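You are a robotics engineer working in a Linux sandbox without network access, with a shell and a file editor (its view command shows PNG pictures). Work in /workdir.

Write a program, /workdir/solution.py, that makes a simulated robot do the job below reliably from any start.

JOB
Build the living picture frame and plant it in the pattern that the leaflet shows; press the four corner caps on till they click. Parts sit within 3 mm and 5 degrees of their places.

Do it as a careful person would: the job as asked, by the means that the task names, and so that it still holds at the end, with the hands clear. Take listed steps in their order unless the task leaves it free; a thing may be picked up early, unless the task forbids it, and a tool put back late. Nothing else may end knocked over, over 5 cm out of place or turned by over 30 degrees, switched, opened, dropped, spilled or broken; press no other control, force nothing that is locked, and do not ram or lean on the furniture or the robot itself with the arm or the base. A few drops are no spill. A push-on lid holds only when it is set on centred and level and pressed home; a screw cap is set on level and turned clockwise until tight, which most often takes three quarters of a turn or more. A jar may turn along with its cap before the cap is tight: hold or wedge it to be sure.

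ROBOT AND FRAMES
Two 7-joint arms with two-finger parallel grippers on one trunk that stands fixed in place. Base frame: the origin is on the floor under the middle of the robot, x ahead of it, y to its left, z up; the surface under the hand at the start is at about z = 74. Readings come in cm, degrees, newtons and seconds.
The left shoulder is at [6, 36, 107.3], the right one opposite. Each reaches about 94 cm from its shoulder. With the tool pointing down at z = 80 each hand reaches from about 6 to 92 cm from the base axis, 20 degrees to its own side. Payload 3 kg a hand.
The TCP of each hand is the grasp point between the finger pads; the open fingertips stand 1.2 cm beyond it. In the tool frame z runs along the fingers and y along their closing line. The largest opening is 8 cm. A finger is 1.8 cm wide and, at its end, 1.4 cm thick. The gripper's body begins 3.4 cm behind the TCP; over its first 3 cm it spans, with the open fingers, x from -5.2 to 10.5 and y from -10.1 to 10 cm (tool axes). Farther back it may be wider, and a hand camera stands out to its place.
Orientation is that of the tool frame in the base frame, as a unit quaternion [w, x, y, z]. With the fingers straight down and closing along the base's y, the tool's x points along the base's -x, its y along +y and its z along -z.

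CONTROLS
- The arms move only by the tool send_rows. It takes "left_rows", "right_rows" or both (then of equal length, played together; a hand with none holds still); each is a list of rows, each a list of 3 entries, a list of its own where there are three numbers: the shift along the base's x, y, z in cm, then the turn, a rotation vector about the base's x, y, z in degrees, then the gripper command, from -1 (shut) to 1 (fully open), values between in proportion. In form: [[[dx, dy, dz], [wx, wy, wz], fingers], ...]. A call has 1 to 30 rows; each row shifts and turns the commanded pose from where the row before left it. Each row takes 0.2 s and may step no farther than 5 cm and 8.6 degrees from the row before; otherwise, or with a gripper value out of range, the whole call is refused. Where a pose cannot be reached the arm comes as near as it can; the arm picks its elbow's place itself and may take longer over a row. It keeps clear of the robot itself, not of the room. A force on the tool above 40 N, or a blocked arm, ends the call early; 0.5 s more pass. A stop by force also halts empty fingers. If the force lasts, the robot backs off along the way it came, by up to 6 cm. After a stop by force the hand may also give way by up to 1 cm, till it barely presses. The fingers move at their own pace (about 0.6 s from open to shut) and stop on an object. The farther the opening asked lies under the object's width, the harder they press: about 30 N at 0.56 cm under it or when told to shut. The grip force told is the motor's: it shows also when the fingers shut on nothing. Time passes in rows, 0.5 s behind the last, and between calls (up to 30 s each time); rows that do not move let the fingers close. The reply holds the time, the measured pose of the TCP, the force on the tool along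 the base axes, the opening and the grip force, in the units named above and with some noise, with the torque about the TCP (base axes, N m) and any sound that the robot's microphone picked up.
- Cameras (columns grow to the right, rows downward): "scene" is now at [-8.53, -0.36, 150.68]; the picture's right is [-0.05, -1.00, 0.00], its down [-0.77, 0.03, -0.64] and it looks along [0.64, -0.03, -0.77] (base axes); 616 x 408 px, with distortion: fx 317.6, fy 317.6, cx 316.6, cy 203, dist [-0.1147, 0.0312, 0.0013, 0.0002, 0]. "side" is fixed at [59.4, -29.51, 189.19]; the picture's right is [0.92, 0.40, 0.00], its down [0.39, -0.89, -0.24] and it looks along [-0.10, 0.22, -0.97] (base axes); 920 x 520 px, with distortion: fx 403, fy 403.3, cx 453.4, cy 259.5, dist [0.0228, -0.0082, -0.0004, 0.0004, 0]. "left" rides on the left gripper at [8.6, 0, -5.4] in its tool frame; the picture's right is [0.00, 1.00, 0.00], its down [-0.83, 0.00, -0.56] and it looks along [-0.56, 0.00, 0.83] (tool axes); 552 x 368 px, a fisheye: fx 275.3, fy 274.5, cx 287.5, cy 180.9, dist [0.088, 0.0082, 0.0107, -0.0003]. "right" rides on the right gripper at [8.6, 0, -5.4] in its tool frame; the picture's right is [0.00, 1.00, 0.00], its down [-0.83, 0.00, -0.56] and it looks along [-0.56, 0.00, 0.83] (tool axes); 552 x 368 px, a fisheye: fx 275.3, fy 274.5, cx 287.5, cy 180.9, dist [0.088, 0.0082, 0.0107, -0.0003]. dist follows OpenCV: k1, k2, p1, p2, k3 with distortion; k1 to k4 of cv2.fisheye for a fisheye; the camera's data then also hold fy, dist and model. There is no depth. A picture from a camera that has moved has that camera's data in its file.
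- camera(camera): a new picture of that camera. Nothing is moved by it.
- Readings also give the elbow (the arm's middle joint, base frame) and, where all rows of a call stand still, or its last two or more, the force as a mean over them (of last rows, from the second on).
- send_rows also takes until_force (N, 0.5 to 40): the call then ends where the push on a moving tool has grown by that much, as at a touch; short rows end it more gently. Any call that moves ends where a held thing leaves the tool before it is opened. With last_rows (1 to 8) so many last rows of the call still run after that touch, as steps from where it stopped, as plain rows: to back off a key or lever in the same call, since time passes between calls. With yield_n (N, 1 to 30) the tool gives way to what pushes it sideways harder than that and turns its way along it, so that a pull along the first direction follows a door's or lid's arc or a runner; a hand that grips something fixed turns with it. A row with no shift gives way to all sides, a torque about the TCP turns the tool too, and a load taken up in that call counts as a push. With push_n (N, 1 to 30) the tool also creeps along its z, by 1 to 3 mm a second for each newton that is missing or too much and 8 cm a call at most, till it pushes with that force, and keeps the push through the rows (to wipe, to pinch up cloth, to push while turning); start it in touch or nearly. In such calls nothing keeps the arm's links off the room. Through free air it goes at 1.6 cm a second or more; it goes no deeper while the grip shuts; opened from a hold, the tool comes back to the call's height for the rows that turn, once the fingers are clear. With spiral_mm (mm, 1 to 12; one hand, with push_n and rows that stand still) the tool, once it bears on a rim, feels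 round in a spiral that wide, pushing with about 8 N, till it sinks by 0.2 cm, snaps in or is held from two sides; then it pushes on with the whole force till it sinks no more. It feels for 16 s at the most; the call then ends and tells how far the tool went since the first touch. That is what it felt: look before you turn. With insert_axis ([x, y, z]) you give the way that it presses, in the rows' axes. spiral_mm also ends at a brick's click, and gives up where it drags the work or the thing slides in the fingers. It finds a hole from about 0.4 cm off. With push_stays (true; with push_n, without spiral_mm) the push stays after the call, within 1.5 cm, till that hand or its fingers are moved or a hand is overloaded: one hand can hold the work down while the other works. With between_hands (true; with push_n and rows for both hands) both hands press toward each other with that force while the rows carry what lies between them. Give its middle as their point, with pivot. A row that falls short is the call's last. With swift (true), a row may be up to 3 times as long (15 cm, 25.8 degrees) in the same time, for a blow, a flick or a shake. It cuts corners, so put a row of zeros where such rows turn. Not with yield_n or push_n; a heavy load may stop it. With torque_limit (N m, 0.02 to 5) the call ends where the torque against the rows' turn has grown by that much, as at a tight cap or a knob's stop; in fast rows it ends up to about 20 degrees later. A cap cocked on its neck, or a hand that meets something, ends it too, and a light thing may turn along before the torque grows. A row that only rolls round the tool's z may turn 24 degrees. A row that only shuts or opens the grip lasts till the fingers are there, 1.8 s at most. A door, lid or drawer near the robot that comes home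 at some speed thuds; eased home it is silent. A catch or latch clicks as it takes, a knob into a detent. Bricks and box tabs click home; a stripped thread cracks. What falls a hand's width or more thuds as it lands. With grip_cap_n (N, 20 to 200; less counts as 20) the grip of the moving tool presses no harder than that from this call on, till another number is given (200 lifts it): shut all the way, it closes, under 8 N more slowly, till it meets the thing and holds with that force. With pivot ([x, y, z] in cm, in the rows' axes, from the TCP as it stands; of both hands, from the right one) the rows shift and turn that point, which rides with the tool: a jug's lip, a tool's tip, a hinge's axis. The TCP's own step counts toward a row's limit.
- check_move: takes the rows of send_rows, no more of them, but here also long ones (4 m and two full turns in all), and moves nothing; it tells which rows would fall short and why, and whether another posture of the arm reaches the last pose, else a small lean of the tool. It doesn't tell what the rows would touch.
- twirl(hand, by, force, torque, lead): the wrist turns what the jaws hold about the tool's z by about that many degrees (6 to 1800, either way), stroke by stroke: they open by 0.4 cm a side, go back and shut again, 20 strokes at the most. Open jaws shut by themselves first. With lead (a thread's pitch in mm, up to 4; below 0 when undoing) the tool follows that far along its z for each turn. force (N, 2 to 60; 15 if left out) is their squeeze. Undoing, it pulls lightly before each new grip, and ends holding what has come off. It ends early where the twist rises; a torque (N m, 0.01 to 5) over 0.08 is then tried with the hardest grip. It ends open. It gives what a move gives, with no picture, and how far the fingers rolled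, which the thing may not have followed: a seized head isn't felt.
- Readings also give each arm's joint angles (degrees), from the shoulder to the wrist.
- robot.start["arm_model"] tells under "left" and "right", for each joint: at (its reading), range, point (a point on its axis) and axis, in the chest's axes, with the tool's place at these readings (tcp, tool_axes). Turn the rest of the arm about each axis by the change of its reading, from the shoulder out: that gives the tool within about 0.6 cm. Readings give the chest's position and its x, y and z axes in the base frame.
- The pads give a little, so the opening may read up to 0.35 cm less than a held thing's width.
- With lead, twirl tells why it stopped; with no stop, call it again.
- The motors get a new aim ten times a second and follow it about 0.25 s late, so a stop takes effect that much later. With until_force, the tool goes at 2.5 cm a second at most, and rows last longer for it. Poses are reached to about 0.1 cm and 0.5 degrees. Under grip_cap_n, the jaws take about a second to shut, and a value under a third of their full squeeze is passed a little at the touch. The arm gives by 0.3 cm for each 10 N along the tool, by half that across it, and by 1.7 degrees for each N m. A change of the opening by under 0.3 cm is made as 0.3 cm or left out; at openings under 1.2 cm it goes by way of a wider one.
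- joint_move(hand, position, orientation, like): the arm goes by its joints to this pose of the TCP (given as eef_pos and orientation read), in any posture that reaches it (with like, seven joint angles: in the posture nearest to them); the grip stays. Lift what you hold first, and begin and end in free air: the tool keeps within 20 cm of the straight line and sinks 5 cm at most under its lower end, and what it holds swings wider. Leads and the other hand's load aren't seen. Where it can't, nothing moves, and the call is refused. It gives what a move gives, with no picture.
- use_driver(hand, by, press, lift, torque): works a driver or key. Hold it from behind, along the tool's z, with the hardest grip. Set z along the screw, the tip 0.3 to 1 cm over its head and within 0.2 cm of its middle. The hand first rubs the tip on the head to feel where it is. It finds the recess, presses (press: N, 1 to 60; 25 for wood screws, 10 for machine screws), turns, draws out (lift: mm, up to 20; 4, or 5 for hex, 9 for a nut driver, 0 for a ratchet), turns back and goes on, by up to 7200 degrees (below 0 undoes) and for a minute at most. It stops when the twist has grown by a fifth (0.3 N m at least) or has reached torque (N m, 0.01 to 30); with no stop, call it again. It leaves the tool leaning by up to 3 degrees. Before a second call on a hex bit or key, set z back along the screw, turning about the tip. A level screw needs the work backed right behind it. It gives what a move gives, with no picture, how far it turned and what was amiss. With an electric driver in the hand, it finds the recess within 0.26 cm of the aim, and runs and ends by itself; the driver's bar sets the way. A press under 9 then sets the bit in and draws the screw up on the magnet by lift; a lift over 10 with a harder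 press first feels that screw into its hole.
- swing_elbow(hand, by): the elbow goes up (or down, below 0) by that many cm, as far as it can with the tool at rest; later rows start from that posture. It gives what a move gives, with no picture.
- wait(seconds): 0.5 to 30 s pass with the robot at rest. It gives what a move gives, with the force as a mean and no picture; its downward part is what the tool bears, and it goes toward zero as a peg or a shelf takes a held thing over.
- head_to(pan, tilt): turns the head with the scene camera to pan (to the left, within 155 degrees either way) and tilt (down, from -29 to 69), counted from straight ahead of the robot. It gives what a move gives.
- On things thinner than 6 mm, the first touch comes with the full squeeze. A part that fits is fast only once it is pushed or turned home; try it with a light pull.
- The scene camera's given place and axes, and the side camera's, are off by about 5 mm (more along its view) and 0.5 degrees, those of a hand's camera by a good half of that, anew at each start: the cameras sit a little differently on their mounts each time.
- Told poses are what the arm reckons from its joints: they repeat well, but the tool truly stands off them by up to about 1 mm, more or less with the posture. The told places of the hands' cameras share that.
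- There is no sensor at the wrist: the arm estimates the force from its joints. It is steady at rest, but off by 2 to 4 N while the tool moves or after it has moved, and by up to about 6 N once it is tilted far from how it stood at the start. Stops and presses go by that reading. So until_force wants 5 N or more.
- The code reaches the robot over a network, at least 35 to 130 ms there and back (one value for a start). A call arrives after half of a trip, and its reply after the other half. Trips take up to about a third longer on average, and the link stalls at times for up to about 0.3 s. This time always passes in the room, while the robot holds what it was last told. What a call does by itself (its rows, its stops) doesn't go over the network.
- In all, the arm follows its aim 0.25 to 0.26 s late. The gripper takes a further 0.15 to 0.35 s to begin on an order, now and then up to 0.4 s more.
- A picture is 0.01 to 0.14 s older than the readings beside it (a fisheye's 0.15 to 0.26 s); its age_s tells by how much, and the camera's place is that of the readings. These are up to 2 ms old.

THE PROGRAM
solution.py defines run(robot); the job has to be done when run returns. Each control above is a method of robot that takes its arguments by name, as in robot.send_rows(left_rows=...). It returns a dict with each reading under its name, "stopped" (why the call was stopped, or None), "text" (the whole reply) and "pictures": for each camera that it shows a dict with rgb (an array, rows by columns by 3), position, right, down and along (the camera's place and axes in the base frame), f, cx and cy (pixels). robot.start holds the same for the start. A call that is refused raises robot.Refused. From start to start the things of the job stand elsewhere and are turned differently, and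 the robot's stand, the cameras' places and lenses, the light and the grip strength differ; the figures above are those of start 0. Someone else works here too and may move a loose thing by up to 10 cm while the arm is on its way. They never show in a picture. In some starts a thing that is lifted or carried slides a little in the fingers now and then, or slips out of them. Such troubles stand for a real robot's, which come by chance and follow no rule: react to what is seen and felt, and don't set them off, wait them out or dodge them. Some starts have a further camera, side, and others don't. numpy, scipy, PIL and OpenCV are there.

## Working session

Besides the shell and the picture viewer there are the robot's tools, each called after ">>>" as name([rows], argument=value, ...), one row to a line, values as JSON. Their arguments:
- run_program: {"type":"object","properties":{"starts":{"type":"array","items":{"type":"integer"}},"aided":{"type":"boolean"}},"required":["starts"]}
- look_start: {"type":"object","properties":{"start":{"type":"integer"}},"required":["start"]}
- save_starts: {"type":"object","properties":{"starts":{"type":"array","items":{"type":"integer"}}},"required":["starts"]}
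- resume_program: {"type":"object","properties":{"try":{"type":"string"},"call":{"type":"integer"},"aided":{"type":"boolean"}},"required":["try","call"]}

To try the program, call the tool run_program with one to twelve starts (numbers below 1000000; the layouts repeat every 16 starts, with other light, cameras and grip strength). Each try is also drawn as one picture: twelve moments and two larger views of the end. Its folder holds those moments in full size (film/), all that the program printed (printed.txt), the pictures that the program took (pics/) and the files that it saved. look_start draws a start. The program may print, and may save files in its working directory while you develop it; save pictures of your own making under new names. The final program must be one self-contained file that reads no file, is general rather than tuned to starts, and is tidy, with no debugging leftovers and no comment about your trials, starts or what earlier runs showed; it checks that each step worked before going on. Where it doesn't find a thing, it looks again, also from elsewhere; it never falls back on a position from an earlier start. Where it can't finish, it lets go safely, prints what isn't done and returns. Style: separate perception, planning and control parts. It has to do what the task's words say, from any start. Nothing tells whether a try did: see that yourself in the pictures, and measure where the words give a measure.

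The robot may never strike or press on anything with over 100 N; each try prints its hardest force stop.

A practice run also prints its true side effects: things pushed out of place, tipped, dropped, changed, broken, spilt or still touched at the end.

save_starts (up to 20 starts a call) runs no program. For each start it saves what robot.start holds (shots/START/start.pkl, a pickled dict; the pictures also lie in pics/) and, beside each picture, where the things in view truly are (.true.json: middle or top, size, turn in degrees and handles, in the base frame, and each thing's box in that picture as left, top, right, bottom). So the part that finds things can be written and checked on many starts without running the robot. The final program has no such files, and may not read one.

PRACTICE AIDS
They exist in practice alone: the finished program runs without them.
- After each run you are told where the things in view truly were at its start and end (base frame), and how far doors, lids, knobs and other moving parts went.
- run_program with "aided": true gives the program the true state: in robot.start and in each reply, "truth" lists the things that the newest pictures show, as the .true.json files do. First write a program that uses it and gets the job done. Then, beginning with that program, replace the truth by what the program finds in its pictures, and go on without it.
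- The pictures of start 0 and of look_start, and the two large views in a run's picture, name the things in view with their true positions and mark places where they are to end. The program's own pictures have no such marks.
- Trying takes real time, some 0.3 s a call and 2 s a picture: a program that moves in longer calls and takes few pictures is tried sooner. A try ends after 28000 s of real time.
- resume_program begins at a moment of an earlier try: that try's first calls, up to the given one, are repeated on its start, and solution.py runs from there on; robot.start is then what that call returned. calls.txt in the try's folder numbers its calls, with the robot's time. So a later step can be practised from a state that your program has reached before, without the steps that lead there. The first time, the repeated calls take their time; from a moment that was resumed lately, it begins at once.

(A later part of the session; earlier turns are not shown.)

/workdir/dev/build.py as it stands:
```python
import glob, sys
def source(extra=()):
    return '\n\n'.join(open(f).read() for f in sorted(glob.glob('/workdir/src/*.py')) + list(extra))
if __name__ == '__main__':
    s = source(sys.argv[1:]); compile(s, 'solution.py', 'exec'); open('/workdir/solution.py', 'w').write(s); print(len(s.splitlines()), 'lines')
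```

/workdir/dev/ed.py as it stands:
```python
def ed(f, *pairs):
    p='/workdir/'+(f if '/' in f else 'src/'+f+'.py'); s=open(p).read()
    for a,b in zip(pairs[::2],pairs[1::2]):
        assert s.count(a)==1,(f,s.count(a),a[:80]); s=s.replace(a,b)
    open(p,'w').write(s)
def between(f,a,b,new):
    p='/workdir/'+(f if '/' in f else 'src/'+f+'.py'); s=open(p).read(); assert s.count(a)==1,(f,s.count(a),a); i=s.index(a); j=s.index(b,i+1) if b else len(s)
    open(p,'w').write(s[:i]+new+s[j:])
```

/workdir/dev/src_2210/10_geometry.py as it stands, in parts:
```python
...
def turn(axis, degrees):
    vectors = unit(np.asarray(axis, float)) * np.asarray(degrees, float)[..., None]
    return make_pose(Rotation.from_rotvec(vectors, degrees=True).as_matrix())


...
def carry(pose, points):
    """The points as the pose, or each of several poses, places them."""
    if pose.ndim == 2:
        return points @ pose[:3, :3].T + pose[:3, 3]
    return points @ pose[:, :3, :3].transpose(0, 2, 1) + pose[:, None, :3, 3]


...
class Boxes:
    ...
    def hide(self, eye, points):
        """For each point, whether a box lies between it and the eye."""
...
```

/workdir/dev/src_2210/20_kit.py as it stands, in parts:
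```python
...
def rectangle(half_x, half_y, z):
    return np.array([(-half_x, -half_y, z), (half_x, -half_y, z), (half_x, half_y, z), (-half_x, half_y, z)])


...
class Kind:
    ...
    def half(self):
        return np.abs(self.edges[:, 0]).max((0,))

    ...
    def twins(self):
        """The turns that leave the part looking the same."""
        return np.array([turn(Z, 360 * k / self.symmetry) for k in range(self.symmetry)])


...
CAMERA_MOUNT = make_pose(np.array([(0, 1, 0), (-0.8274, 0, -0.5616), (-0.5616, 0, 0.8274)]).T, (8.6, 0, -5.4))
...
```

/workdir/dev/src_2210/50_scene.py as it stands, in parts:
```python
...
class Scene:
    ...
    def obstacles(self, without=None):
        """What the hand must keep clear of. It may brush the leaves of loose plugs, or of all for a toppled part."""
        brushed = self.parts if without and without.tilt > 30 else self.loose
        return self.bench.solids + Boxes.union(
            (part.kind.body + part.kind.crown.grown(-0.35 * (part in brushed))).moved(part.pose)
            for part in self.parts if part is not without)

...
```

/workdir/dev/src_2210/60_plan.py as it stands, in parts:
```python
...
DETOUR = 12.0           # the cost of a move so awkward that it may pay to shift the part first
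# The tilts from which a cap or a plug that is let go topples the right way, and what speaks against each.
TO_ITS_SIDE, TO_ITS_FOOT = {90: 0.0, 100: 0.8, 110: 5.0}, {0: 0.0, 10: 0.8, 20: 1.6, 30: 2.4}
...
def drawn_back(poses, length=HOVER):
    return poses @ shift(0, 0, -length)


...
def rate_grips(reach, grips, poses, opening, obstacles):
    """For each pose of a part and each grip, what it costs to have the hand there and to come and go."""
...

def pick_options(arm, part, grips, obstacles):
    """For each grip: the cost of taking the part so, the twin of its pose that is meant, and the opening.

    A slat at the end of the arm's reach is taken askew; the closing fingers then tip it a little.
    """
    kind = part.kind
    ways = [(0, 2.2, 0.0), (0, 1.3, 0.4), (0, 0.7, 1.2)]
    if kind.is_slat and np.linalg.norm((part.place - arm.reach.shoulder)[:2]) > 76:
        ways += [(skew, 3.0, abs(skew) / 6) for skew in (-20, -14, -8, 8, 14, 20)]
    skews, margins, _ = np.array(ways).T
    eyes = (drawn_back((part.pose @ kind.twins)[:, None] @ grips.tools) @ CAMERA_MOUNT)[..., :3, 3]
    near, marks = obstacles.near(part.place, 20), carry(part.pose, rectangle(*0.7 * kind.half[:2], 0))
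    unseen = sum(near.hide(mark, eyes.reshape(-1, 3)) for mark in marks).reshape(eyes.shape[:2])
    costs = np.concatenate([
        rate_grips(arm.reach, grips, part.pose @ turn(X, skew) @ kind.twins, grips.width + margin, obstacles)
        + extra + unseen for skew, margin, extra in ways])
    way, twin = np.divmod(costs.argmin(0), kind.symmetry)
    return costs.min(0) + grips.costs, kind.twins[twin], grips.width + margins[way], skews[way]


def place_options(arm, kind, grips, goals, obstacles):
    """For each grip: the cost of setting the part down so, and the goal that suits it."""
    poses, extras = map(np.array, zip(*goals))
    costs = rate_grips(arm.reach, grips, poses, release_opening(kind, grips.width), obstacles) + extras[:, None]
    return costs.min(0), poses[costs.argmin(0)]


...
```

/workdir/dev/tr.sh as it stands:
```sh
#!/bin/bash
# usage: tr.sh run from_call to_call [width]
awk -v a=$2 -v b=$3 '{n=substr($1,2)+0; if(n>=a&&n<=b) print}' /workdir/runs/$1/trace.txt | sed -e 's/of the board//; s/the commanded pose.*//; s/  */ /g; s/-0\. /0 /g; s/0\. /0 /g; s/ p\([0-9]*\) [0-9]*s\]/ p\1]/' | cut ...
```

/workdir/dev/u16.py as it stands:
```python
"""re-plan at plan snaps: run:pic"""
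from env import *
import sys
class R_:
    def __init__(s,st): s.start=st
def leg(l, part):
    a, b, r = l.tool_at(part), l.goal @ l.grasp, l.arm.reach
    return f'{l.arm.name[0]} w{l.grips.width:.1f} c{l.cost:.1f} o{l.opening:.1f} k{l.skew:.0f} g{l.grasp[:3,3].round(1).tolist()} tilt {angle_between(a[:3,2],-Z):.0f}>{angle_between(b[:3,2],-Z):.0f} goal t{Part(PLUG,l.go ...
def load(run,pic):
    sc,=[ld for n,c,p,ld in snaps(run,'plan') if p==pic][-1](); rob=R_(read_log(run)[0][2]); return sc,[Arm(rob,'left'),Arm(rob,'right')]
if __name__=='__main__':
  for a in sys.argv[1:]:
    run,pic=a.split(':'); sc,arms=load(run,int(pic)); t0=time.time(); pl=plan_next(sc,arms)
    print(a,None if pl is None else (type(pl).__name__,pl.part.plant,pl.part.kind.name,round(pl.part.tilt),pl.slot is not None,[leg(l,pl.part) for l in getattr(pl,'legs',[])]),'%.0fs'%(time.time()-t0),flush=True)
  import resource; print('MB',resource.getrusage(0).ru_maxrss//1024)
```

```bash
cd /workdir/dev; python3 - <<'E'
from ed import *
between('60_plan','def pick_options','def place_options','''def pick_options(arm, part, grips, obstacles):
    """For each grip: the cost of taking the part so, the twin of its pose that is meant, the opening and the skew.

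    A slat that is far off or hard to get at may be taken askew; the closing fingers then tip it a little.
    """
    kind = part.kind

    def rate(ways):
        return [rate_grips(arm.reach, grips, part.pose @ turn(X, skew) @ kind.twins, grips.width + margin, obstacles)
                + extra for skew, margin, extra in ways]

    ways, costs = SQUARE_PICKS, rate(SQUARE_PICKS)
    if kind.is_slat and (np.linalg.norm((part.place - arm.reach.shoulder)[:2]) > 76 or np.isinf(costs).all()):
        ways, costs = ways + SKEWED_PICKS, costs + rate(SKEWED_PICKS)
    skews, margins, _ = np.array(ways).T
    eyes = (drawn_back((part.pose @ kind.twins)[:, None] @ grips.tools) @ CAMERA_MOUNT)[..., :3, 3]
    near, marks = obstacles.near(part.place, 20), carry(part.pose, rectangle(*0.7 * kind.half[:2], 0))
    unseen = sum(near.hide(mark, eyes.reshape(-1, 3)) for mark in marks).reshape(eyes.shape[:2])
    costs = np.concatenate(np.add(costs, unseen))
    way, twin = np.divmod(costs.argmin(0), kind.symmetry)
    return costs.min(0) + grips.costs, kind.twins[twin], grips.width + margins[way], skews[way]


''')
ed('60_plan','''# The tilts from which a cap''','''# Ways to come at a part: the hand's skew, the room between the part and the open fingers, and what speaks against it.
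SQUARE_PICKS = [(0, 2.2, 0.0), (0, 1.3, 0.4), (0, 0.7, 1.2)]
SKEWED_PICKS = [(skew, 3.0, abs(skew) / 6) for skew in (-20, -14, -8, 8, 14, 20)]
# The tilts from which a cap''')
E
python3 u16.py 048_start355:41 048_start355:36 048_start355:31
```

```text
048_start355:41 ('Transfer', '', 'short side', 74, True, ['r w4.0 c15.0 o7.0 k8 g[2.1, 1.2, 0.0] tilt 8>45 goal t45', 'l w2.0 c0.0 o4.2 k0 g[-3.2, 0.0, 1.0] tilt 76>20 goal t0']) 5s
048_start355:36 ('Transfer', '', 'short side', 90, True, ['r w4.0 c13.6 o6.2 k0 g[-4.2, 1.3, 0.0] tilt 0>45 goal t45', 'l w2.0 c0.0 o4.2 k0 g[3.5, -0.0, 0.9] tilt 90>0 goal t0']) 4s
048_start355:31 ('Transfer', '', 'short side', 0, True, ['r w2.0 c0.1 o4.2 k0 g[0.0, -0.0, 0.9] tilt 0>0 goal t0']) 1s
MB 133
```

```bash
cd /workdir; python3 dev/lint.py x; python3 dev/hyb.py 048_start355 195
```

```text
unknown attrs set()
unused set()
unused local seat_cap {'slot'}
```

>>> resume_program(try="048_start355", call=195, aided=true)

```text
start 355: the program ran to its end; ended at 1140 s after 526 calls; force stops 0; side effects: none; picture: runs/049_start355/film.png
truly, at the start (base frame, cm): long frame side middle [53.7, -17.2, 76.9], turned 6.0 degrees; short frame side middle [64.4, -32.0, 76.9], turned 171.0 degrees; long frame side middle [55.0, -24.5, 76.9], turned 0.0 degrees; short frame side middle [76.5, -47.4, 75.0], turned -178.0 degrees; long divider middle [41.5, 0.5, 76.8], turned -90.0 degrees; short divider middle [44.5, -31.0, 76.6], turned 0.0 degrees; short divider middle [44.5, -35.5, 76.6], turned 0.0 degrees; short divider middle [44.5, -40.0, 76.6], turned 0.0 degrees; purple echeveria plug middle [68.6, 43.0, 77.8], turned 173.0 degrees; blue echeveria plug middle [48.9, 42.6, 77.8], turned -99.0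 degrees; golden sedum plug middle [62.1, 30.7, 77.9], turned 57.0 degrees; houseleek plug middle [39.5, 41.8, 77.8], turned 44.0 degrees; houseleek plug middle [72.8, 30.7, 77.8], turned 152.0 degrees; golden sedum plug middle [46.5, 31.2, 77.9], turned -90.0 degrees; blue echeveria plug middle [65.9, 19.2, 77.8], turned -156.0 degrees; purple echeveria plug middle [58.7, 47.8, 77.4], turned -109.0 degrees
truly, at the end (base frame, cm): long frame side middle [50.3, 0.8, 78.1], turned 90.0 degrees; short frame side middle [56.8, 13.1, 78.1], turned -180.0 degrees; long frame side middle [63.2, 0.9, 78.1], turned 90.0 degrees; short frame side middle [56.8, -11.4, 78.1], turned 0.0 degrees; long divider middle [56.7, 0.9, 77.6], turned -90.0 degrees; short divider middle [56.7, 6.8, 77.8], turned 0.0 degrees; short divider middle [56.7, 1.0, 77.8], turned 0.0 degrees; short divider middle [56.7, -4.9, 77.8], turned 3.0 degrees; purple echeveria plug middle [59.7, 9.6, 79.0], turned -180.0 degrees; blue echeveria plug middle [59.7, 3.8, 79.0], turned -180.0 degrees; golden sedum plug middle [53.9, 3.8, 79.1], turned 1.0 degrees; houseleek plug middle [53.9, 9.7, 79.0], turned 0.0 degrees; houseleek plug middle [59.7, -7.7, 79.0], turned 90.0 degrees; golden sedum plug middle [59.7, -2.0, 79.1], turned -179.0 degrees; blue echeveria plug middle [53.9, -2.0, 79.0], turned 90.0 degrees; purple echeveria plug middle [53.9, -7.8, 79.0], turned 90.0 degrees
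The frame is built and planted.
```

```bash
cd /workdir; python3 dev/judge.py 049 2>&1 | head -3; python3 dev/anom.py 049 | cut -c1-900; python3 dev/build.py dev/trace.py
```

```text
049_start355 1140s long frame 0.08 0.0 0 0|short frame 0.09 0.0 0 0|long div 0.04 0.0 0 2|short div 0.13 0.0 3 0|plug 0.14 0.1 1 0
8 plugs mean [0.06 0.05] sd [0.01 0.04] largest [0.06 0.06 0.07 0.07 0.07 0.07 0.13 0.14]
49_start355 | 180/p37 M: short side slipped out of fingers.; 211/p44 track [-0.6, 0.2, 0.4]; 222/p45 held [-0.4, 0.6, -2.9] 0.91; 264/p50 spiral; 281/p52 board [0.05, 0.25, 0.24]; 452/p71 spiral; 458/p72 board [-0.31, 0.1, -0.34]; 671/p108 M: plug slipped out of fingers.
2785 lines
```

>>> run_program(starts=[353,354,356,358,360,363,364,365], aided=true)

```text
start 353: the program ran to its end; ended at 1046 s after 693 calls; force stops 0; side effects: none; picture: runs/050_start353/film.png
truly, at the start (base frame, cm): long frame side middle [54.0, -12.5, 76.9], turned 175.0 degrees; short frame side middle [61.5, -25.0, 76.9], turned 0.0 degrees; long frame side middle [55.0, -19.5, 76.9], turned 0.0 degrees; short frame side middle [74.0, -28.7, 76.9], turned 97.0 degrees; long divider middle [41.5, 5.5, 76.8], turned -90.0 degrees; short divider middle [44.5, -26.0, 76.6], turned 0.0 degrees; short divider middle [44.5, -30.5, 76.6], turned 0.0 degrees; short divider middle [44.5, -35.0, 76.6], turned 0.0 degrees; purple echeveria plug middle [51.4, 48.2, 77.8], turned -35.0 degrees; blue echeveria plug middle [39.0, 45.7, 77.8], turned 27.0 degrees; golden sedum plug middle [61.1, 37.4, 77.9], turned 141.0 degrees; houseleek plug middle [46.5, 27.4, 77.8], turned -90.0 degrees; houseleek plug middle [75.0, 36.7, 77.8], turned 94.0 degrees; golden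 sedum plug middle [67.3, 28.5, 77.9], turned 45.0 degrees; blue echeveria plug middle [72.5, 49.6, 77.8], turned -8.0 degrees; purple echeveria plug middle [59.5, 23.9, 77.8], turned 14.0 degrees
truly, at the end (base frame, cm): long frame side middle [50.7, 5.5, 78.1], turned -90.0 degrees; short frame side middle [57.1, 17.7, 78.1], turned 0.0 degrees; long frame side middle [63.6, 5.5, 78.1], turned 90.0 degrees; short frame side middle [57.1, -6.8, 78.1], turned 0.0 degrees; long divider middle [57.2, 5.5, 77.6], turned -90.0 degrees; short divider middle [57.2, 11.3, 77.8], turned 0.0 degrees; short divider middle [57.1, -0.3, 77.8], turned 0.0 degrees; short divider middle [57.2, 5.5, 77.8], turned 0.0 degrees; purple echeveria plug middle [60.0, 14.2, 79.0], turned -90.0 degrees; blue echeveria plug middle [54.3, 2.6, 79.0], turned -90.0 degrees; golden sedum plug middle [54.2, 8.3, 79.1], turned 90.0 degrees; houseleek plug middle [60.0, -3.2, 79.0], turned 180.0 degrees; houseleek plug middle [54.3, 14.1, 79.0], turned 91.0 degrees; golden sedum plug middle [60.1, 2.6, 79.1], turned 0.0 degrees; blue echeveria plug middle [60.1, 8.4, 79.0], turned -90.0 degrees; purple echeveria plug middle [54.4, -3.2, 79.0], turned 0.0 degrees
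The frame is built and planted.

start 354: the program ran to its end; ended at 1992 s after 784 calls; force stops 0; side effects: none; picture: runs/050_start354/film.png
truly, at the start (base frame, cm): long frame side middle [60.0, -14.0, 76.9], turned 0.0 degrees; short frame side middle [81.1, -36.3, 76.9], turned -72.0 degrees; long frame side middle [60.0, -19.5, 76.9], turned 0.0 degrees; short frame side middle [66.5, -30.2, 76.9], turned 0.0 degrees; long divider middle [46.5, 5.5, 76.8], turned -90.0 degrees; short divider middle [49.5, -26.0, 76.6], turned 0.0 degrees; short divider middle [49.5, -30.5, 76.6], turned 0.0 degrees; short divider middle [49.5, -35.0, 76.6], turned 0.0 degrees; purple echeveria plug middle [67.4, 24.2, 77.8], turned 130.0 degrees; blue echeveria plug middle [48.1, 48.5, 77.8], turned -90.0 degrees; golden sedum plug middle [68.6, 32.5, 77.9], turned 17.0 degrees; houseleek plug middle [69.4, 52.6, 77.3], turned -4.0 degrees; houseleek plug middle [68.5, 44.7, 77.8], turned -19.0 degrees; golden sedum plug middle [58.0, 46.9, 77.9], turned 126.0 degrees; blue echeveria plug middle [77.8, 38.4, 77.8], turned -16.0 degrees; purple echeveria plug middle [78.7, 48.6, 77.8], turned -41.0 degrees
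truly, at the end (base frame, cm): long frame side middle [68.1, 6.2, 78.1], turned 90.0 degrees; short frame side middle [81.1, -36.3, 76.9], turned -72.0 degrees; long frame side middle [72.4, 5.3, 75.9], turned 87.0 degrees; short frame side middle [66.5, -30.2, 76.9], turned 0.0 degrees; long divider middle [46.5, 5.5, 76.8], turned -90.0 degrees; short divider middle [49.5, -26.0, 76.6], turned 0.0 degrees; short divider middle [49.5, -30.5, 76.6], turned 0.0 degrees; short divider middle [49.5, -35.0, 76.6], turned 0.0 degrees; purple echeveria plug middle [67.4, 24.2, 77.8], turned 130.0 degrees; blue echeveria plug middle [48.1, 48.5, 77.8], turned -90.0 degrees; golden sedum plug middle [68.6, 32.5, 77.9], turned 17.0 degrees; houseleek plug middle [69.4, 52.6, 77.3], turned -4.0 degrees; houseleek plug middle [68.5, 44.7, 77.8], turned -19.0 degrees; golden sedum plug middle [58.0, 46.9, 77.9], turned 126.0 degrees; blue echeveria plug middle [77.8, 38.4, 77.8], turned -16.0 degrees; purple echeveria plug middle [78.7, 48.6, 77.8], turned -41.0 degrees
Stopped, because no way was found to put in the long side at x -6.5, y 0.0 of the board. Not in place: long si

start 356: the program ran to its end; ended at 1197 s after 789 calls; force stops 0; side effects: none; picture: runs/050_start356/film.png
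truly, at the start (base frame, cm): long frame side middle [55.0, -14.0, 76.9], turned 0.0 degrees; short frame side middle [61.3, -27.2, 76.9], turned -21.0 degrees; long frame side middle [55.0, -19.5, 76.9], turned 0.0 degrees; short frame side middle [61.1, -39.4, 76.9], turned 3.0 degrees; long divider middle [41.5, 5.5, 76.8], turned -90.0 degrees; short divider middle [44.5, -26.0, 76.6], turned 0.0 degrees; short divider middle [44.5, -30.5, 76.6], turned 0.0 degrees; short divider middle [44.5, -35.0, 76.6], turned 0.0 degrees; purple echeveria plug middle [59.4, 27.6, 77.8], turned 109.0 degrees; blue echeveria plug middle [73.4, 33.7, 77.8], turned 155.0 degrees; golden sedum plug middle [65.5, 36.2, 77.9], turned -90.0 degrees; houseleek plug middle [54.5, 52.3, 77.4], turned -151.0 degrees; houseleek plug middle [57.5, 43.6, 77.8], turned -58.0 degrees; golden sedum plug middle [66.0, 25.6, 77.9], turned 180.0 degrees; blue echeveria plug middle [56.0, 36.2, 77.8], turned -90.0 degrees; purple echeveria plug middle [72.9, 48.2, 77.8], turned 107.0 degrees
truly, at the end (base frame, cm): long frame side middle [51.0, 5.8, 78.1], turned 90.0 degrees; short frame side middle [57.4, -6.5, 78.1], turned 0.0 degrees; long frame side middle [63.9, 5.9, 78.1], turned 90.0 degrees; short frame side middle [57.4, 18.1, 78.1], turned 0.0 degrees; long divider middle [57.4, 5.9, 77.6], turned -90.0 degrees; short divider middle [57.5, 11.7, 77.8], turned -1.0 degrees; short divider middle [57.5, 0.1, 77.8], turned 0.0 degrees; short divider middle [57.5, 5.9, 77.8], turned 0.0 degrees; purple echeveria plug middle [54.6, -2.9, 79.0], turned 90.0 degrees; blue echeveria plug middle [60.4, 8.7, 79.0], turned 90.0 degrees; golden sedum plug middle [60.4, 2.9, 79.1],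 turned 180.0 degrees; houseleek plug middle [54.6, 14.5, 79.0], turned -90.0 degrees; houseleek plug middle [60.3, -2.8, 79.0], turned 180.0 degrees; golden sedum plug middle [54.6, 8.8, 79.1], turned 1.0 degrees; blue echeveria plug middle [54.5, 3.0, 79.0], turned -180.0 degrees; purple echeveria plug middle [60.3, 14.5, 79.0], turned 90.0 degrees
The frame is built and planted.

start 358: the program ran to its end; ended at 1253 s after 835 calls; force stops 0; side effects: none; picture: runs/050_start358/film.png
truly, at the start (base frame, cm): long frame side middle [65.0, -14.0, 76.9], turned 0.0 degrees; short frame side middle [71.5, -25.0, 76.9], turned 0.0 degrees; long frame side middle [65.0, -19.5, 76.9], turned 0.0 degrees; short frame side middle [85.8, -25.4, 76.9], turned 103.0 degrees; long divider middle [51.5, 5.5, 76.8], turned -90.0 degrees; short divider middle [54.5, -26.0, 76.6], turned 0.0 degrees; short divider middle [54.5, -30.5, 76.6], turned 0.0 degrees; short divider middle [54.5, -35.0, 76.6], turned 0.0 degrees; purple echeveria plug middle [74.3, 23.5, 77.8], turned -117.0 degrees; blue echeveria plug middle [50.7, 49.4, 77.8], turned -30.0 degrees; golden sedum plug middle [73.0, 33.9, 77.9], turned -126.0 degrees; houseleek plug middle [56.5, 27.4, 77.8], turned -90.0 degrees; houseleek plug middle [63.7, 47.2, 77.8], turned -172.0 degrees; golden sedum plug middle [83.1, 44.3, 77.9], turned -18.0 degrees; blue echeveria plug middle [84.3, 31.7, 77.8], turned 42.0 degrees; purple echeveria plug middle [72.5, 44.7, 77.8], turned 93.0 degrees
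truly, at the end (base frame, cm): long frame side middle [60.6, 5.5, 78.1], turned 90.0 degrees; short frame side middle [67.0, 17.8, 78.1], turned 0.0 degrees; long frame side middle [73.5, 5.6, 78.1], turned 90.0 degrees; short frame side middle [67.1, -6.7, 78.1], turned 0.0 degrees; long divider middle [67.1, 5.5, 77.6], turned -90.0 degrees; short divider middle [67.1, -0.3, 77.8], turned 0.0 degrees; short divider middle [67.1, 5.5, 77.8], turned 0.0 degrees; short divider middle [67.0, 11.3, 77.8], turned 0.0 degrees; purple echeveria plug middle [69.9, 14.1, 79.0], turned -90.0 degrees; blue echeveria plug middle [69.9, 8.4, 79.0], turned -180.0 degrees; golden sedum plug middle [70.0, 2.6, 79.1], turned -179.0 degrees; houseleek plug middle [64.1, 14.2, 79.0], turned -90.0 degrees; houseleek plug middle [69.9, -3.2, 79.0], turned 90.0 degrees; golden sedum plug middle [64.2, 8.4, 79.1], turned 0.0 degrees; blue echeveria plug middle [64.2, 2.6, 79.0], turned 0.0 degrees; purple echeveria plug middle [64.2, -3.1, 79.0], turned 90.0 degrees
The frame is built and planted.

start 360: the program ran to its end; ended at 946 s after 641 calls; force stops 0; side effects: none; picture: runs/050_start360/film.png
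truly, at the start (base frame, cm): long frame side middle [60.0, -19.0, 76.9], turned 0.0 degrees; short frame side middle [79.9, -32.3, 76.9], turned -107.0 degrees; long frame side middle [60.0, -24.5, 76.9], turned 0.0 degrees; short frame side middle [66.5, -35.2, 76.9], turned 0.0 degrees; long divider middle [46.5, 0.5, 76.8], turned -90.0 degrees; short divider middle [49.5, -31.0, 76.6], turned 0.0 degrees; short divider middle [49.5, -35.5, 76.6], turned 0.0 degrees; short divider middle [49.5, -40.0, 76.6], turned 0.0 degrees; purple echeveria plug middle [44.8, 45.3, 77.8], turned -52.0 degrees; blue echeveria plug middle [53.7, 42.4, 77.8], turned 34.0 degrees; golden sedum plug middle [72.3, 28.2, 77.9], turned -76.0 degrees; houseleek plug middle [64.3, 22.1, 77.8], turned -157.0 degrees; houseleek plug middle [65.8, 28.9, 77.8], turned -87.0 degrees; golden sedum plug middle [51.5, 31.2, 77.9], turned -90.0 degrees; blue echeveria plug middle [79.4, 32.2, 77.8], turned -153.0 degrees; purple echeveria plug middle [72.6, 41.0, 77.8], turned 156.0 degrees
truly, at the end (base frame, cm): long frame side middle [55.5, 0.3, 78.1], turned 90.0 degrees; short frame side middle [61.9, -11.9, 78.1], turned 180.0 degrees; long frame side middle [68.5, 0.3, 78.1], turned 90.0 degrees; short frame side middle [62.1, 12.6, 78.1], turned 0.0 degrees; long divider middle [62.0, 0.4, 77.6], turned -90.0 degrees; short divider middle [62.0, 0.4, 77.8], turned 0.0 degrees; short divider middle [62.0, -5.3, 77.8], turned 2.0 degrees; short divider middle [62.0, 6.2, 77.8], turned 0.0 degrees; purple echeveria plug middle [64.9, 9.1, 79.0], turned -90.0 degrees; blue echeveria plug middle [64.9, 3.3, 79.0], turned -90.0 degrees; golden sedum plug middle [59.3, 3.3, 79.1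], turned 180.0 degrees; houseleek plug middle [64.9, -8.3, 79.0], turned -180.0 degrees; houseleek plug middle [59.1, 9.1, 79.0], turned -91.0 degrees; golden sedum plug middle [65.0, -2.5, 79.1], turned -179.0 degrees; blue echeveria plug middle [59.3, -2.5, 79.0], turned -180.0 degrees; purple echeveria plug middle [59.1, -8.3, 79.0], turned 90.0 degrees
The frame is built and planted.

start 363: the program ran to its end; ended at 1128 s after 748 calls; force stops 0; side effects: none; picture: runs/050_start363/film.png
truly, at the start (base frame, cm): long frame side middle [55.0, -19.0, 76.9], turned 0.0 degrees; short frame side middle [61.5, -30.0, 76.9], turned 0.0 degrees; long frame side middle [55.0, -24.5, 76.9], turned 0.0 degrees; short frame side middle [61.5, -35.2, 76.9], turned 0.0 degrees; long divider middle [41.5, 0.5, 76.8], turned -90.0 degrees; short divider middle [44.5, -31.0, 76.6], turned 0.0 degrees; short divider middle [44.5, -35.5, 76.6], turned 0.0 degrees; short divider middle [44.5, -40.0, 76.6], turned 0.0 degrees; purple echeveria plug middle [62.9, 18.4, 77.8], turned 163.0 degrees; blue echeveria plug middle [48.5, 43.2, 77.8], turned 100.0 degrees; golden sedum plug middle [73.0, 39.0, 77.9], turned 92.0 degrees; houseleek plug middle [46.5, 22.4, 77.8], turned -90.0 degrees; houseleek plug middle [40.2, 39.8, 77.8], turned -9.0 degrees; golden sedum plug middle [64.5, 40.2, 77.9], turned -178.0 degrees; blue echeveria plug middle [55.4, 47.0, 77.4], turned -177.0 degrees; purple echeveria plug middle [71.6, 27.9, 77.8], turned 176.0 degrees
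truly, at the end (base frame, cm): long frame side middle [50.7, 0.5, 78.1], turned 90.0 degrees; short frame side middle [57.1, -11.8, 78.1], turned 0.0 degrees; long frame side middle [63.6, 0.5, 78.1], turned 90.0 degrees; short frame side middle [57.2, 12.8, 78.1], turned 0.0 degrees; long divider middle [57.2, 0.5, 77.6], turned -90.0 degrees; short divider middle [57.2, 0.5, 77.8], turned 0.0 degrees; short divider middle [57.2, 6.3, 77.8], turned 0.0 degrees; short divider middle [57.2, -5.2, 77.8], turned 0.0 degrees; purple echeveria plug middle [54.3, -8.2, 79.0], turned -180.0 degrees; blue echeveria plug middle [60.1, 3.5, 79.0], turned 90.0 degrees; golden sedum plug middle [60.0, -2.4, 79.1], turned 0.0 degrees; houseleek plug middle [60.0, -8.2, 79.0], turned -180.0 degrees; houseleek plug middle [54.3, 9.2, 79.0], turned 0.0 degrees; golden sedum plug middle [54.3, 3.4, 79.1], turned 90.0 degrees; blue echeveria plug middle [54.2, -2.3, 79.0], turned 90.0 degrees; purple echeveria plug middle [60.1, 9.3, 79.0], turned 180.0 degrees
The frame is built and planted.

start 364: the program ran to its end; ended at 1163 s after 783 calls; force stops 0; side effects: none; picture: runs/050_start364/film.png
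truly, at the start (base frame, cm): long frame side middle [65.0, -24.0, 76.9], turned 0.0 degrees; short frame side middle [71.5, -35.0, 76.9], turned 0.0 degrees; long frame side middle [65.0, -29.5, 76.9], turned 0.0 degrees; short frame side middle [71.5, -40.2, 76.9], turned 0.0 degrees; long divider middle [51.5, -4.5, 76.8], turned -90.0 degrees; short divider middle [54.5, -36.0, 76.6], turned 0.0 degrees; short divider middle [54.5, -40.5, 76.6], turned 0.0 degrees; short divider middle [54.5, -45.0, 76.6], turned 0.0 degrees; purple echeveria plug middle [69.8, 17.3, 77.8], turned -91.0 degrees; blue echeveria plug middle [53.0, 35.0, 77.8], turned -120.0 degrees; golden sedum plug middle [82.8, 27.6, 77.9], turned 65.0 degrees; houseleek plug middle [56.5, 17.4, 77.8], turned -90.0 degrees; houseleek plug middle [71.9, 37.5, 77.8], turned 98.0 degrees; golden sedum plug middle [77.5, 13.6, 77.9], turned -76.0 degrees; blue echeveria plug middle [66.0, 26.2, 77.8], turned -90.0 degrees; purple echeveria plug middle [74.3, 25.7, 77.8], turned -151.0 degrees
truly, at the end (base frame, cm): long frame side middle [60.7, -4.5, 78.1], turned 90.0 degrees; short frame side middle [67.1, 7.8, 78.1], turned 0.0 degrees; long frame side middle [73.5, -4.4, 78.1], turned 90.0 degrees; short frame side middle [67.1, -16.7, 78.1], turned 0.0 degrees; long divider middle [67.1, -4.4, 77.6], turned -90.0 degrees; short divider middle [67.1, -4.4, 77.8], turned 0.0 degrees; short divider middle [67.1, 1.4, 77.8], turned 0.0 degrees; short divider middle [67.1, -10.2, 77.8], turned 0.0 degrees; purple echeveria plug middle [64.2, -13.1, 79.0], turned -90.0 degrees; blue echeveria plug middle [64.3, -7.3, 79.0], turned 180.0 degrees; golden sedum plug middle [70.1, -7.4,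 79.1], turned 0.0 degrees; houseleek plug middle [64.3, 4.4, 79.0], turned -90.0 degrees; houseleek plug middle [70.0, -13.2, 79.0], turned 0.0 degrees; golden sedum plug middle [64.3, -1.6, 79.1], turned 180.0 degrees; blue echeveria plug middle [70.0, -1.6, 79.0], turned 180.0 degrees; purple echeveria plug middle [70.1, 4.3, 79.0], turned 180.0 degrees
The frame is built and planted.

start 365: the program ran to its end; ended at 1038 s after 698 calls; force stops 0; side effects: none; picture: runs/050_start365/film.png
truly, at the start (base frame, cm): long frame side middle [50.0, -19.0, 76.9], turned 0.0 degrees; short frame side middle [56.5, -30.0, 76.9], turned 0.0 degrees; long frame side middle [50.0, -24.5, 76.9], turned 0.0 degrees; short frame side middle [67.9, -36.0, 76.9], turned 0.0 degrees; long divider middle [36.5, 0.5, 76.8], turned -90.0 degrees; short divider middle [39.5, -31.0, 76.6], turned 0.0 degrees; short divider middle [39.5, -35.5, 76.6], turned 0.0 degrees; short divider middle [39.5, -40.0, 76.6], turned 0.0 degrees; purple echeveria plug middle [51.7, 47.8, 77.3], turned -85.0 degrees; blue echeveria plug middle [34.9, 43.4, 77.8], turned 23.0 degrees; golden sedum plug middle [72.9, 26.9, 77.9], turned -171.0 degrees; houseleek plug middle [41.5, 22.4, 77.8], turned -90.0 degrees; houseleek plug middle [69.4, 35.1, 77.8], turned 122.0 degrees; golden sedum plug middle [44.2, 41.8, 77.9], turned 166.0 degrees; blue echeveria plug middle [64.4, 43.9, 77.8], turned 1.0 degrees; purple echeveria plug middle [53.4, 23.8, 77.8], turned -60.0 degrees
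truly, at the end (base frame, cm): long frame side middle [45.7, 0.5, 78.1], turned 90.0 degrees; short frame side middle [52.1, -11.8, 78.1], turned 0.0 degrees; long frame side middle [58.6, 0.5, 78.1], turned 90.0 degrees; short frame side middle [52.1, 12.7, 78.1], turned 0.0 degrees; long divider middle [52.2, 0.6, 77.6], turned -90.0 degrees; short divider middle [52.2, 0.5, 77.8], turned 0.0 degrees; short divider middle [52.2, -5.2, 77.8], turned 0.0 degrees; short divider middle [52.2, 6.3, 77.8], turned 0.0 degrees; purple echeveria plug middle [49.3, -8.3, 79.0], turned -178.0 degrees; blue echeveria plug middle [49.3, -2.4, 79.0], turned -90.0 degrees; golden sedum plug middle [49.3, 3.4, 79.1], turned -180.0 degrees; houseleek plug middle [55.2, -8.1, 79.0], turned -180.0 degrees; houseleek plug middle [49.2, 9.2, 79.0], turned 91.0 degrees; golden sedum plug middle [55.1, -2.4, 79.1], turned 90.0 degrees; blue echeveria plug middle [55.0, 3.5, 79.0], turned -90.0 degrees; purple echeveria plug middle [55.0, 9.2, 79.0], turned -90.0 degrees
The frame is built and planted.
```

```bash
cd /workdir; python3 dev/judge.py 050 2>&1 | tail -12; python3 dev/anom.py 050 2>&1 | cut -c1-700; dev/tr.sh 050_start354 60 215 200
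```

```text
050_start353 1046s long frame 0.06 0.0 0 0|short frame 0.08 0.0 0 0|long div 0.05 0.0 0 0|short div 0.06 0.0 0 0|plug 0.16 0.1 1 0
050_start354 not done
050_start356 1197s long frame 0.08 0.0 0 0|short frame 0.14 0.0 0 0|long div 0.08 0.0 0 0|short div 0.09 0.0 1 0|plug 0.09 0.1 1 0
050_start358 1252s long frame 0.06 0.0 0 0|short frame 0.06 0.0 0 0|long div 0.05 0.0 0 0|short div 0.05 0.0 0 0|plug 0.15 0.1 1 0
050_start360 946s long frame 0.14 0.0 0 0|short frame 0.07 0.0 0 0|long div 0.04 0.0 0 0|short div 0.14 0.0 2 0|plug 0.22 0.1 1 0
050_start363 1127s long frame 0.08 0.0 0 0|short frame 0.11 0.0 0 0|long div 0.03 0.0 0 0|short div 0.10 0.0 0 0|plug 0.11 0.1 0 0
050_start364 1163s long frame 0.06 0.0 0 0|short frame 0.06 0.0 0 0|long div 0.04 0.0 0 0|short div 0.04 0.0 0 0|plug 0.18 0.1 0 0
050_start365 1038s long frame 0.07 0.0 0 0|short frame 0.10 0.0 0 0|long div 0.13 0.0 0 0|short div 0.13 0.0 0 1|plug 0.18 0.1 2 0
56 plugs mean [0.02 0.01] sd [0.07 0.06] largest [0.13 0.14 0.15 0.16 0.18 0.18 0.18 0.22]
50_start353 | 377/p59 held [-0.1, 1.2, -2.6] 0.78; 545/p88 held [-0.4, -0.1, -5.6] 0.69; 551/p89 M: green plug at x -2.9, y 8.7 may hang askew and ; 578/p94 examine False
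50_start354 | 88/p23 M: long side slipped out of fingers.; 102/p27 examine False; 137/p33 PLAN 34.8s None; 152/p37 examine False; 169/p41 spiral; 186/p45 PLAN 28.5s None; 212/p53 PLAN 30.3s None; 239/p61 PLAN 31.4s None; 267/p69 PLAN 27.9s None; 294/p77 PLAN 30.4s None; 320/p85 PLAN 32.9s None; 347/p93 PLAN 30.8s None; 372/p101 PLAN 29.5s None; 398/p109 PLAN 29.8s None; 423/p117 PLAN 29.3s None; 449/p125 PLAN 30.3s None; 474/p133 PLAN 31.3s None; 501/p141 PLAN 30.8s None; 526/p149 PLAN 28.4s None; 552/p157 PLAN 28.6s None; 576/p165 PLAN 28.5s None; 602/p173 PLAN 27.8s None; 626/p181 PLAN 28.3s None; 654/p189 PLAN 27.0s None; 678/p197 PLAN 27.6s None; 704/p205 PLAN 27.2s None; 730/p213 PLAN 2
50_start356 | 106/p26 board [0.23, 0.05, -0.07]; 220/p43 spiral; 236/p45 board [0.15, 0.26, 0.15]; 543/p88 M: green plug at x -2.9, y 8.7 may hang askew and ; 563/p92 examine False; 654/p109 examine False; 669/p112 held [0.5, -0.2, 0.0] 0.83; 675/p113 M: gold plug at x -2.9, y 2.9 may hang askew and h; 698/p118 examine False
50_start358 | 238/p44 M: cap slipped out of fingers.; 438/p70 examine False; 463/p75 M: purple plug at x 2.9, y 8.7 may hang askew and ; 509/p84 M: purple plug at x 2.9, y 8.7 may hang askew and ; 514/p85 held [0.0, -0.2, -4.1] 0.82; 531/p89 examine False; 598/p101 M: plug slipped out of fingers.; 638/p109 M: gold plug at x 2.9, y -2.9 may hang askew and h; 662/p114 examine False
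50_start360 | 410/p64 spiral
50_start363 | 471/p74 M: blue plug at x 2.9, y 2.9 may hang askew and ha; 660/p107 M: blue plug at x -2.9, y -2.9 may hang askew and ; 684/p112 examine False
50_start364 | 264/p46 M: cap slipped out of fingers.; 309/p53 M: cap lies otherwise than planned for.; 379/p63 held [0.0, 1.3, -0.2] 0.90; 669/p111 M: blue plug at x -2.9, y -2.9 may hang askew and ; 673/p111 M: plug slipped out of fingers.; 688/p115 examine False
50_start365 | 478/p75 examine False; 640/p104 M: purple plug at x -2.9, y -8.7 may hang askew an; 665/p108 examine False
[74 p21] pattern ['purple', 'blue', 'gold', 'green', 'green', 'gold', 'blue', 'purple']
[74 p21] mat [-21.12 34.88 -44.88 44.88]
[74 p21] search 23.3s dropped [] new ['long side [60.0, -14.0, 76.9] t0', 'long side [60.0, -19.5, 76.9] t0', 'long divider [46.5, 5.5, 76.8] t0', 'short side [66.5, -30.2, 76.9] t0', 'short side [81.
[74 p21] search 11.1s dropped [] new ['purple plug [67.4, 24.2, 76.5] t0', 'gold plug [68.6, 32.5, 76.4] t0', 'green plug [69.4, 52.2, 76.1] t14', 'blue plug [77.8, 38.4, 76.5] t0', 'purple plug [78.7
[74 p21] PLAN 4.1s long side [60.0, -19.5, 76.9] t0 -> long side at x 6.5, y 0.0 r c1.1 o3.3 k0 g[4.9, -0.0, 0.9] yaw -0>90 tilt 0>0
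[77 p22] track True [ 0 0.01 -0.02 -0.01 0.06 -0.05] sup 0.98
[82 p22] hold 1.98
[87 p23] held [-0.01 0 -0.04 -0.12 0.32 0.2 ] sup 0.91
[88 p23] !! [] stopped in row 4 (right hand): the held thing left the tool; 
[88 p23] Mishap: the long side slipped out of the fingers.
[102 p27] board [ 0 0 -0.] 0.98 [0 0 0.]
[102 p27] among 2.7s [-0.01 0 0.02]
[102 p27] examine False 4 [-0.07 -0.03 0.01] [0.08 0.67]
[102 p27] search 2.0s dropped [] new ['long side [72.3, 5.3, 76.0] t90'] missing [] MB 279
[102 p27] PLAN 1.4s long side [60.0, -14.0, 76.9] t0 -> long side at x 6.5, y 0.0 r c1.2 o4.2 k0 g[-4.9, 0.0, 1.5] yaw -0>90 tilt 0>0
[106 p28] track True [ 0.01 -0.02 -0.01 0.02 -0.03 -0.04] sup 0.97
[111 p28] hold 1.96
[116 p29] held [ 0.01 0 -0.02 -0.05 0.17 -0.05] sup 0.92
[120 p30] held [-0.01 0 0 0 -0.16 0.07] sup 0.88
[120 p30] board [-0.02 0.02 -0.02] 0.99 [-0.01 0 0.02]
[124 p30] lined [-0.05 -0.02] [-0.08 0.24 0.2 ]
[125 p30] rise 4.17 [-0.03 -0.06] F [ 0.3 -0.4 -1. ]
[127 p31] held [0 0 0 0.04 -0.03 0.12] sup 0.91
[129 p31] rise 0.52 [0.12 0.01] F [-0.3 -0.9 0.2]
[131 p32] held [-0.01 0 -0.02 0.04 1.19 0.09] sup 0.85
[137 p33] board [ 0.05 -0.03 0.04] 0.88 [-0.04 0.02 0 ]
[137 p33] examine True 1 [-0.17 -0.04 0.01] [0.18 0.21]
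[137 p33] PLAN 34.8s None
[152 p37] board [ 0 0 -0.] 0.77 [ 0.01 -0.01 0.04]
[152 p37] among 3.3s [-0.05 -0.04 0.15]
[152 p37] examine False 4 [0 0.02 0.48] [0.49 3.25]
[152 p37] search 2.9s dropped ['long side [68.5, 5.5, 78.6] t3'] new ['long side [68.5, 5.5, 78.6] t4', 'long side [72.4, 5.3, 75.9] t90'] missing [] MB 279
[165 p41] board [0 0 -0.] 0.97 [-0.04 -0.04 0.19]
[165 p41] among 2.5s [ 0.12 -0.02 -0.07]
[165 p41] search 0.9s dropped [] new [] missing [] MB 279
[165 p41] PLAN 0.0s long side [68.5, 5.5, 78.6] t4 -> long side at x 6.5, y 0.0 PRESS
[169 p41] spiral None ["right joints allow a turn about the tool's z of: [140.0, -230.0]", 'the right tool went since the first touch: [-0.28, 0.3, 0.0]']
[186 p45] board [0 0 0.] 0.81 [ 0.08 -0.06 0.12]
[186 p45] among 2.6s [-0.34 0.69 -0.08]
[186 p45] examine True 4 [-0.07 0.06 0.03] [0.1 0.37]
[186 p45] search 2.1s dropped ['long side [72.4, 5.3, 75.9] t90'] new ['long side [68.2, 6.1, 78.1] t0', 'long side [72.4, 5.3, 75.9] t90'] missing [] MB 279
[186 p45] PLAN 28.5s None
[200 p49] board [0 0 -0.] 0.91 [-0.25 0.63 0.05]
[200 p49] among 3.2s [-0.1 -0.01 0 ]
[200 p49] examine True 4 [0.02 0.04 0.04] [0.06 0.34]
[200 p49] search 1.6s dropped [] new ['long side [72.4, 5.3, 75.9] t90'] missing [] MB 279
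[212 p53] board [0 0 0.] 0.94 [-0.35 0.63 0.04]
[212 p53] among 3.2s [ 0.07 -0.01 0.03]
[212 p53] examine True 4 [-0.01 0.05 0.03] [0.06 0.42]
[212 p53] search 1.1s dropped [] new [] missing [] MB 279
[212 p53] PLAN 30.3s None
```

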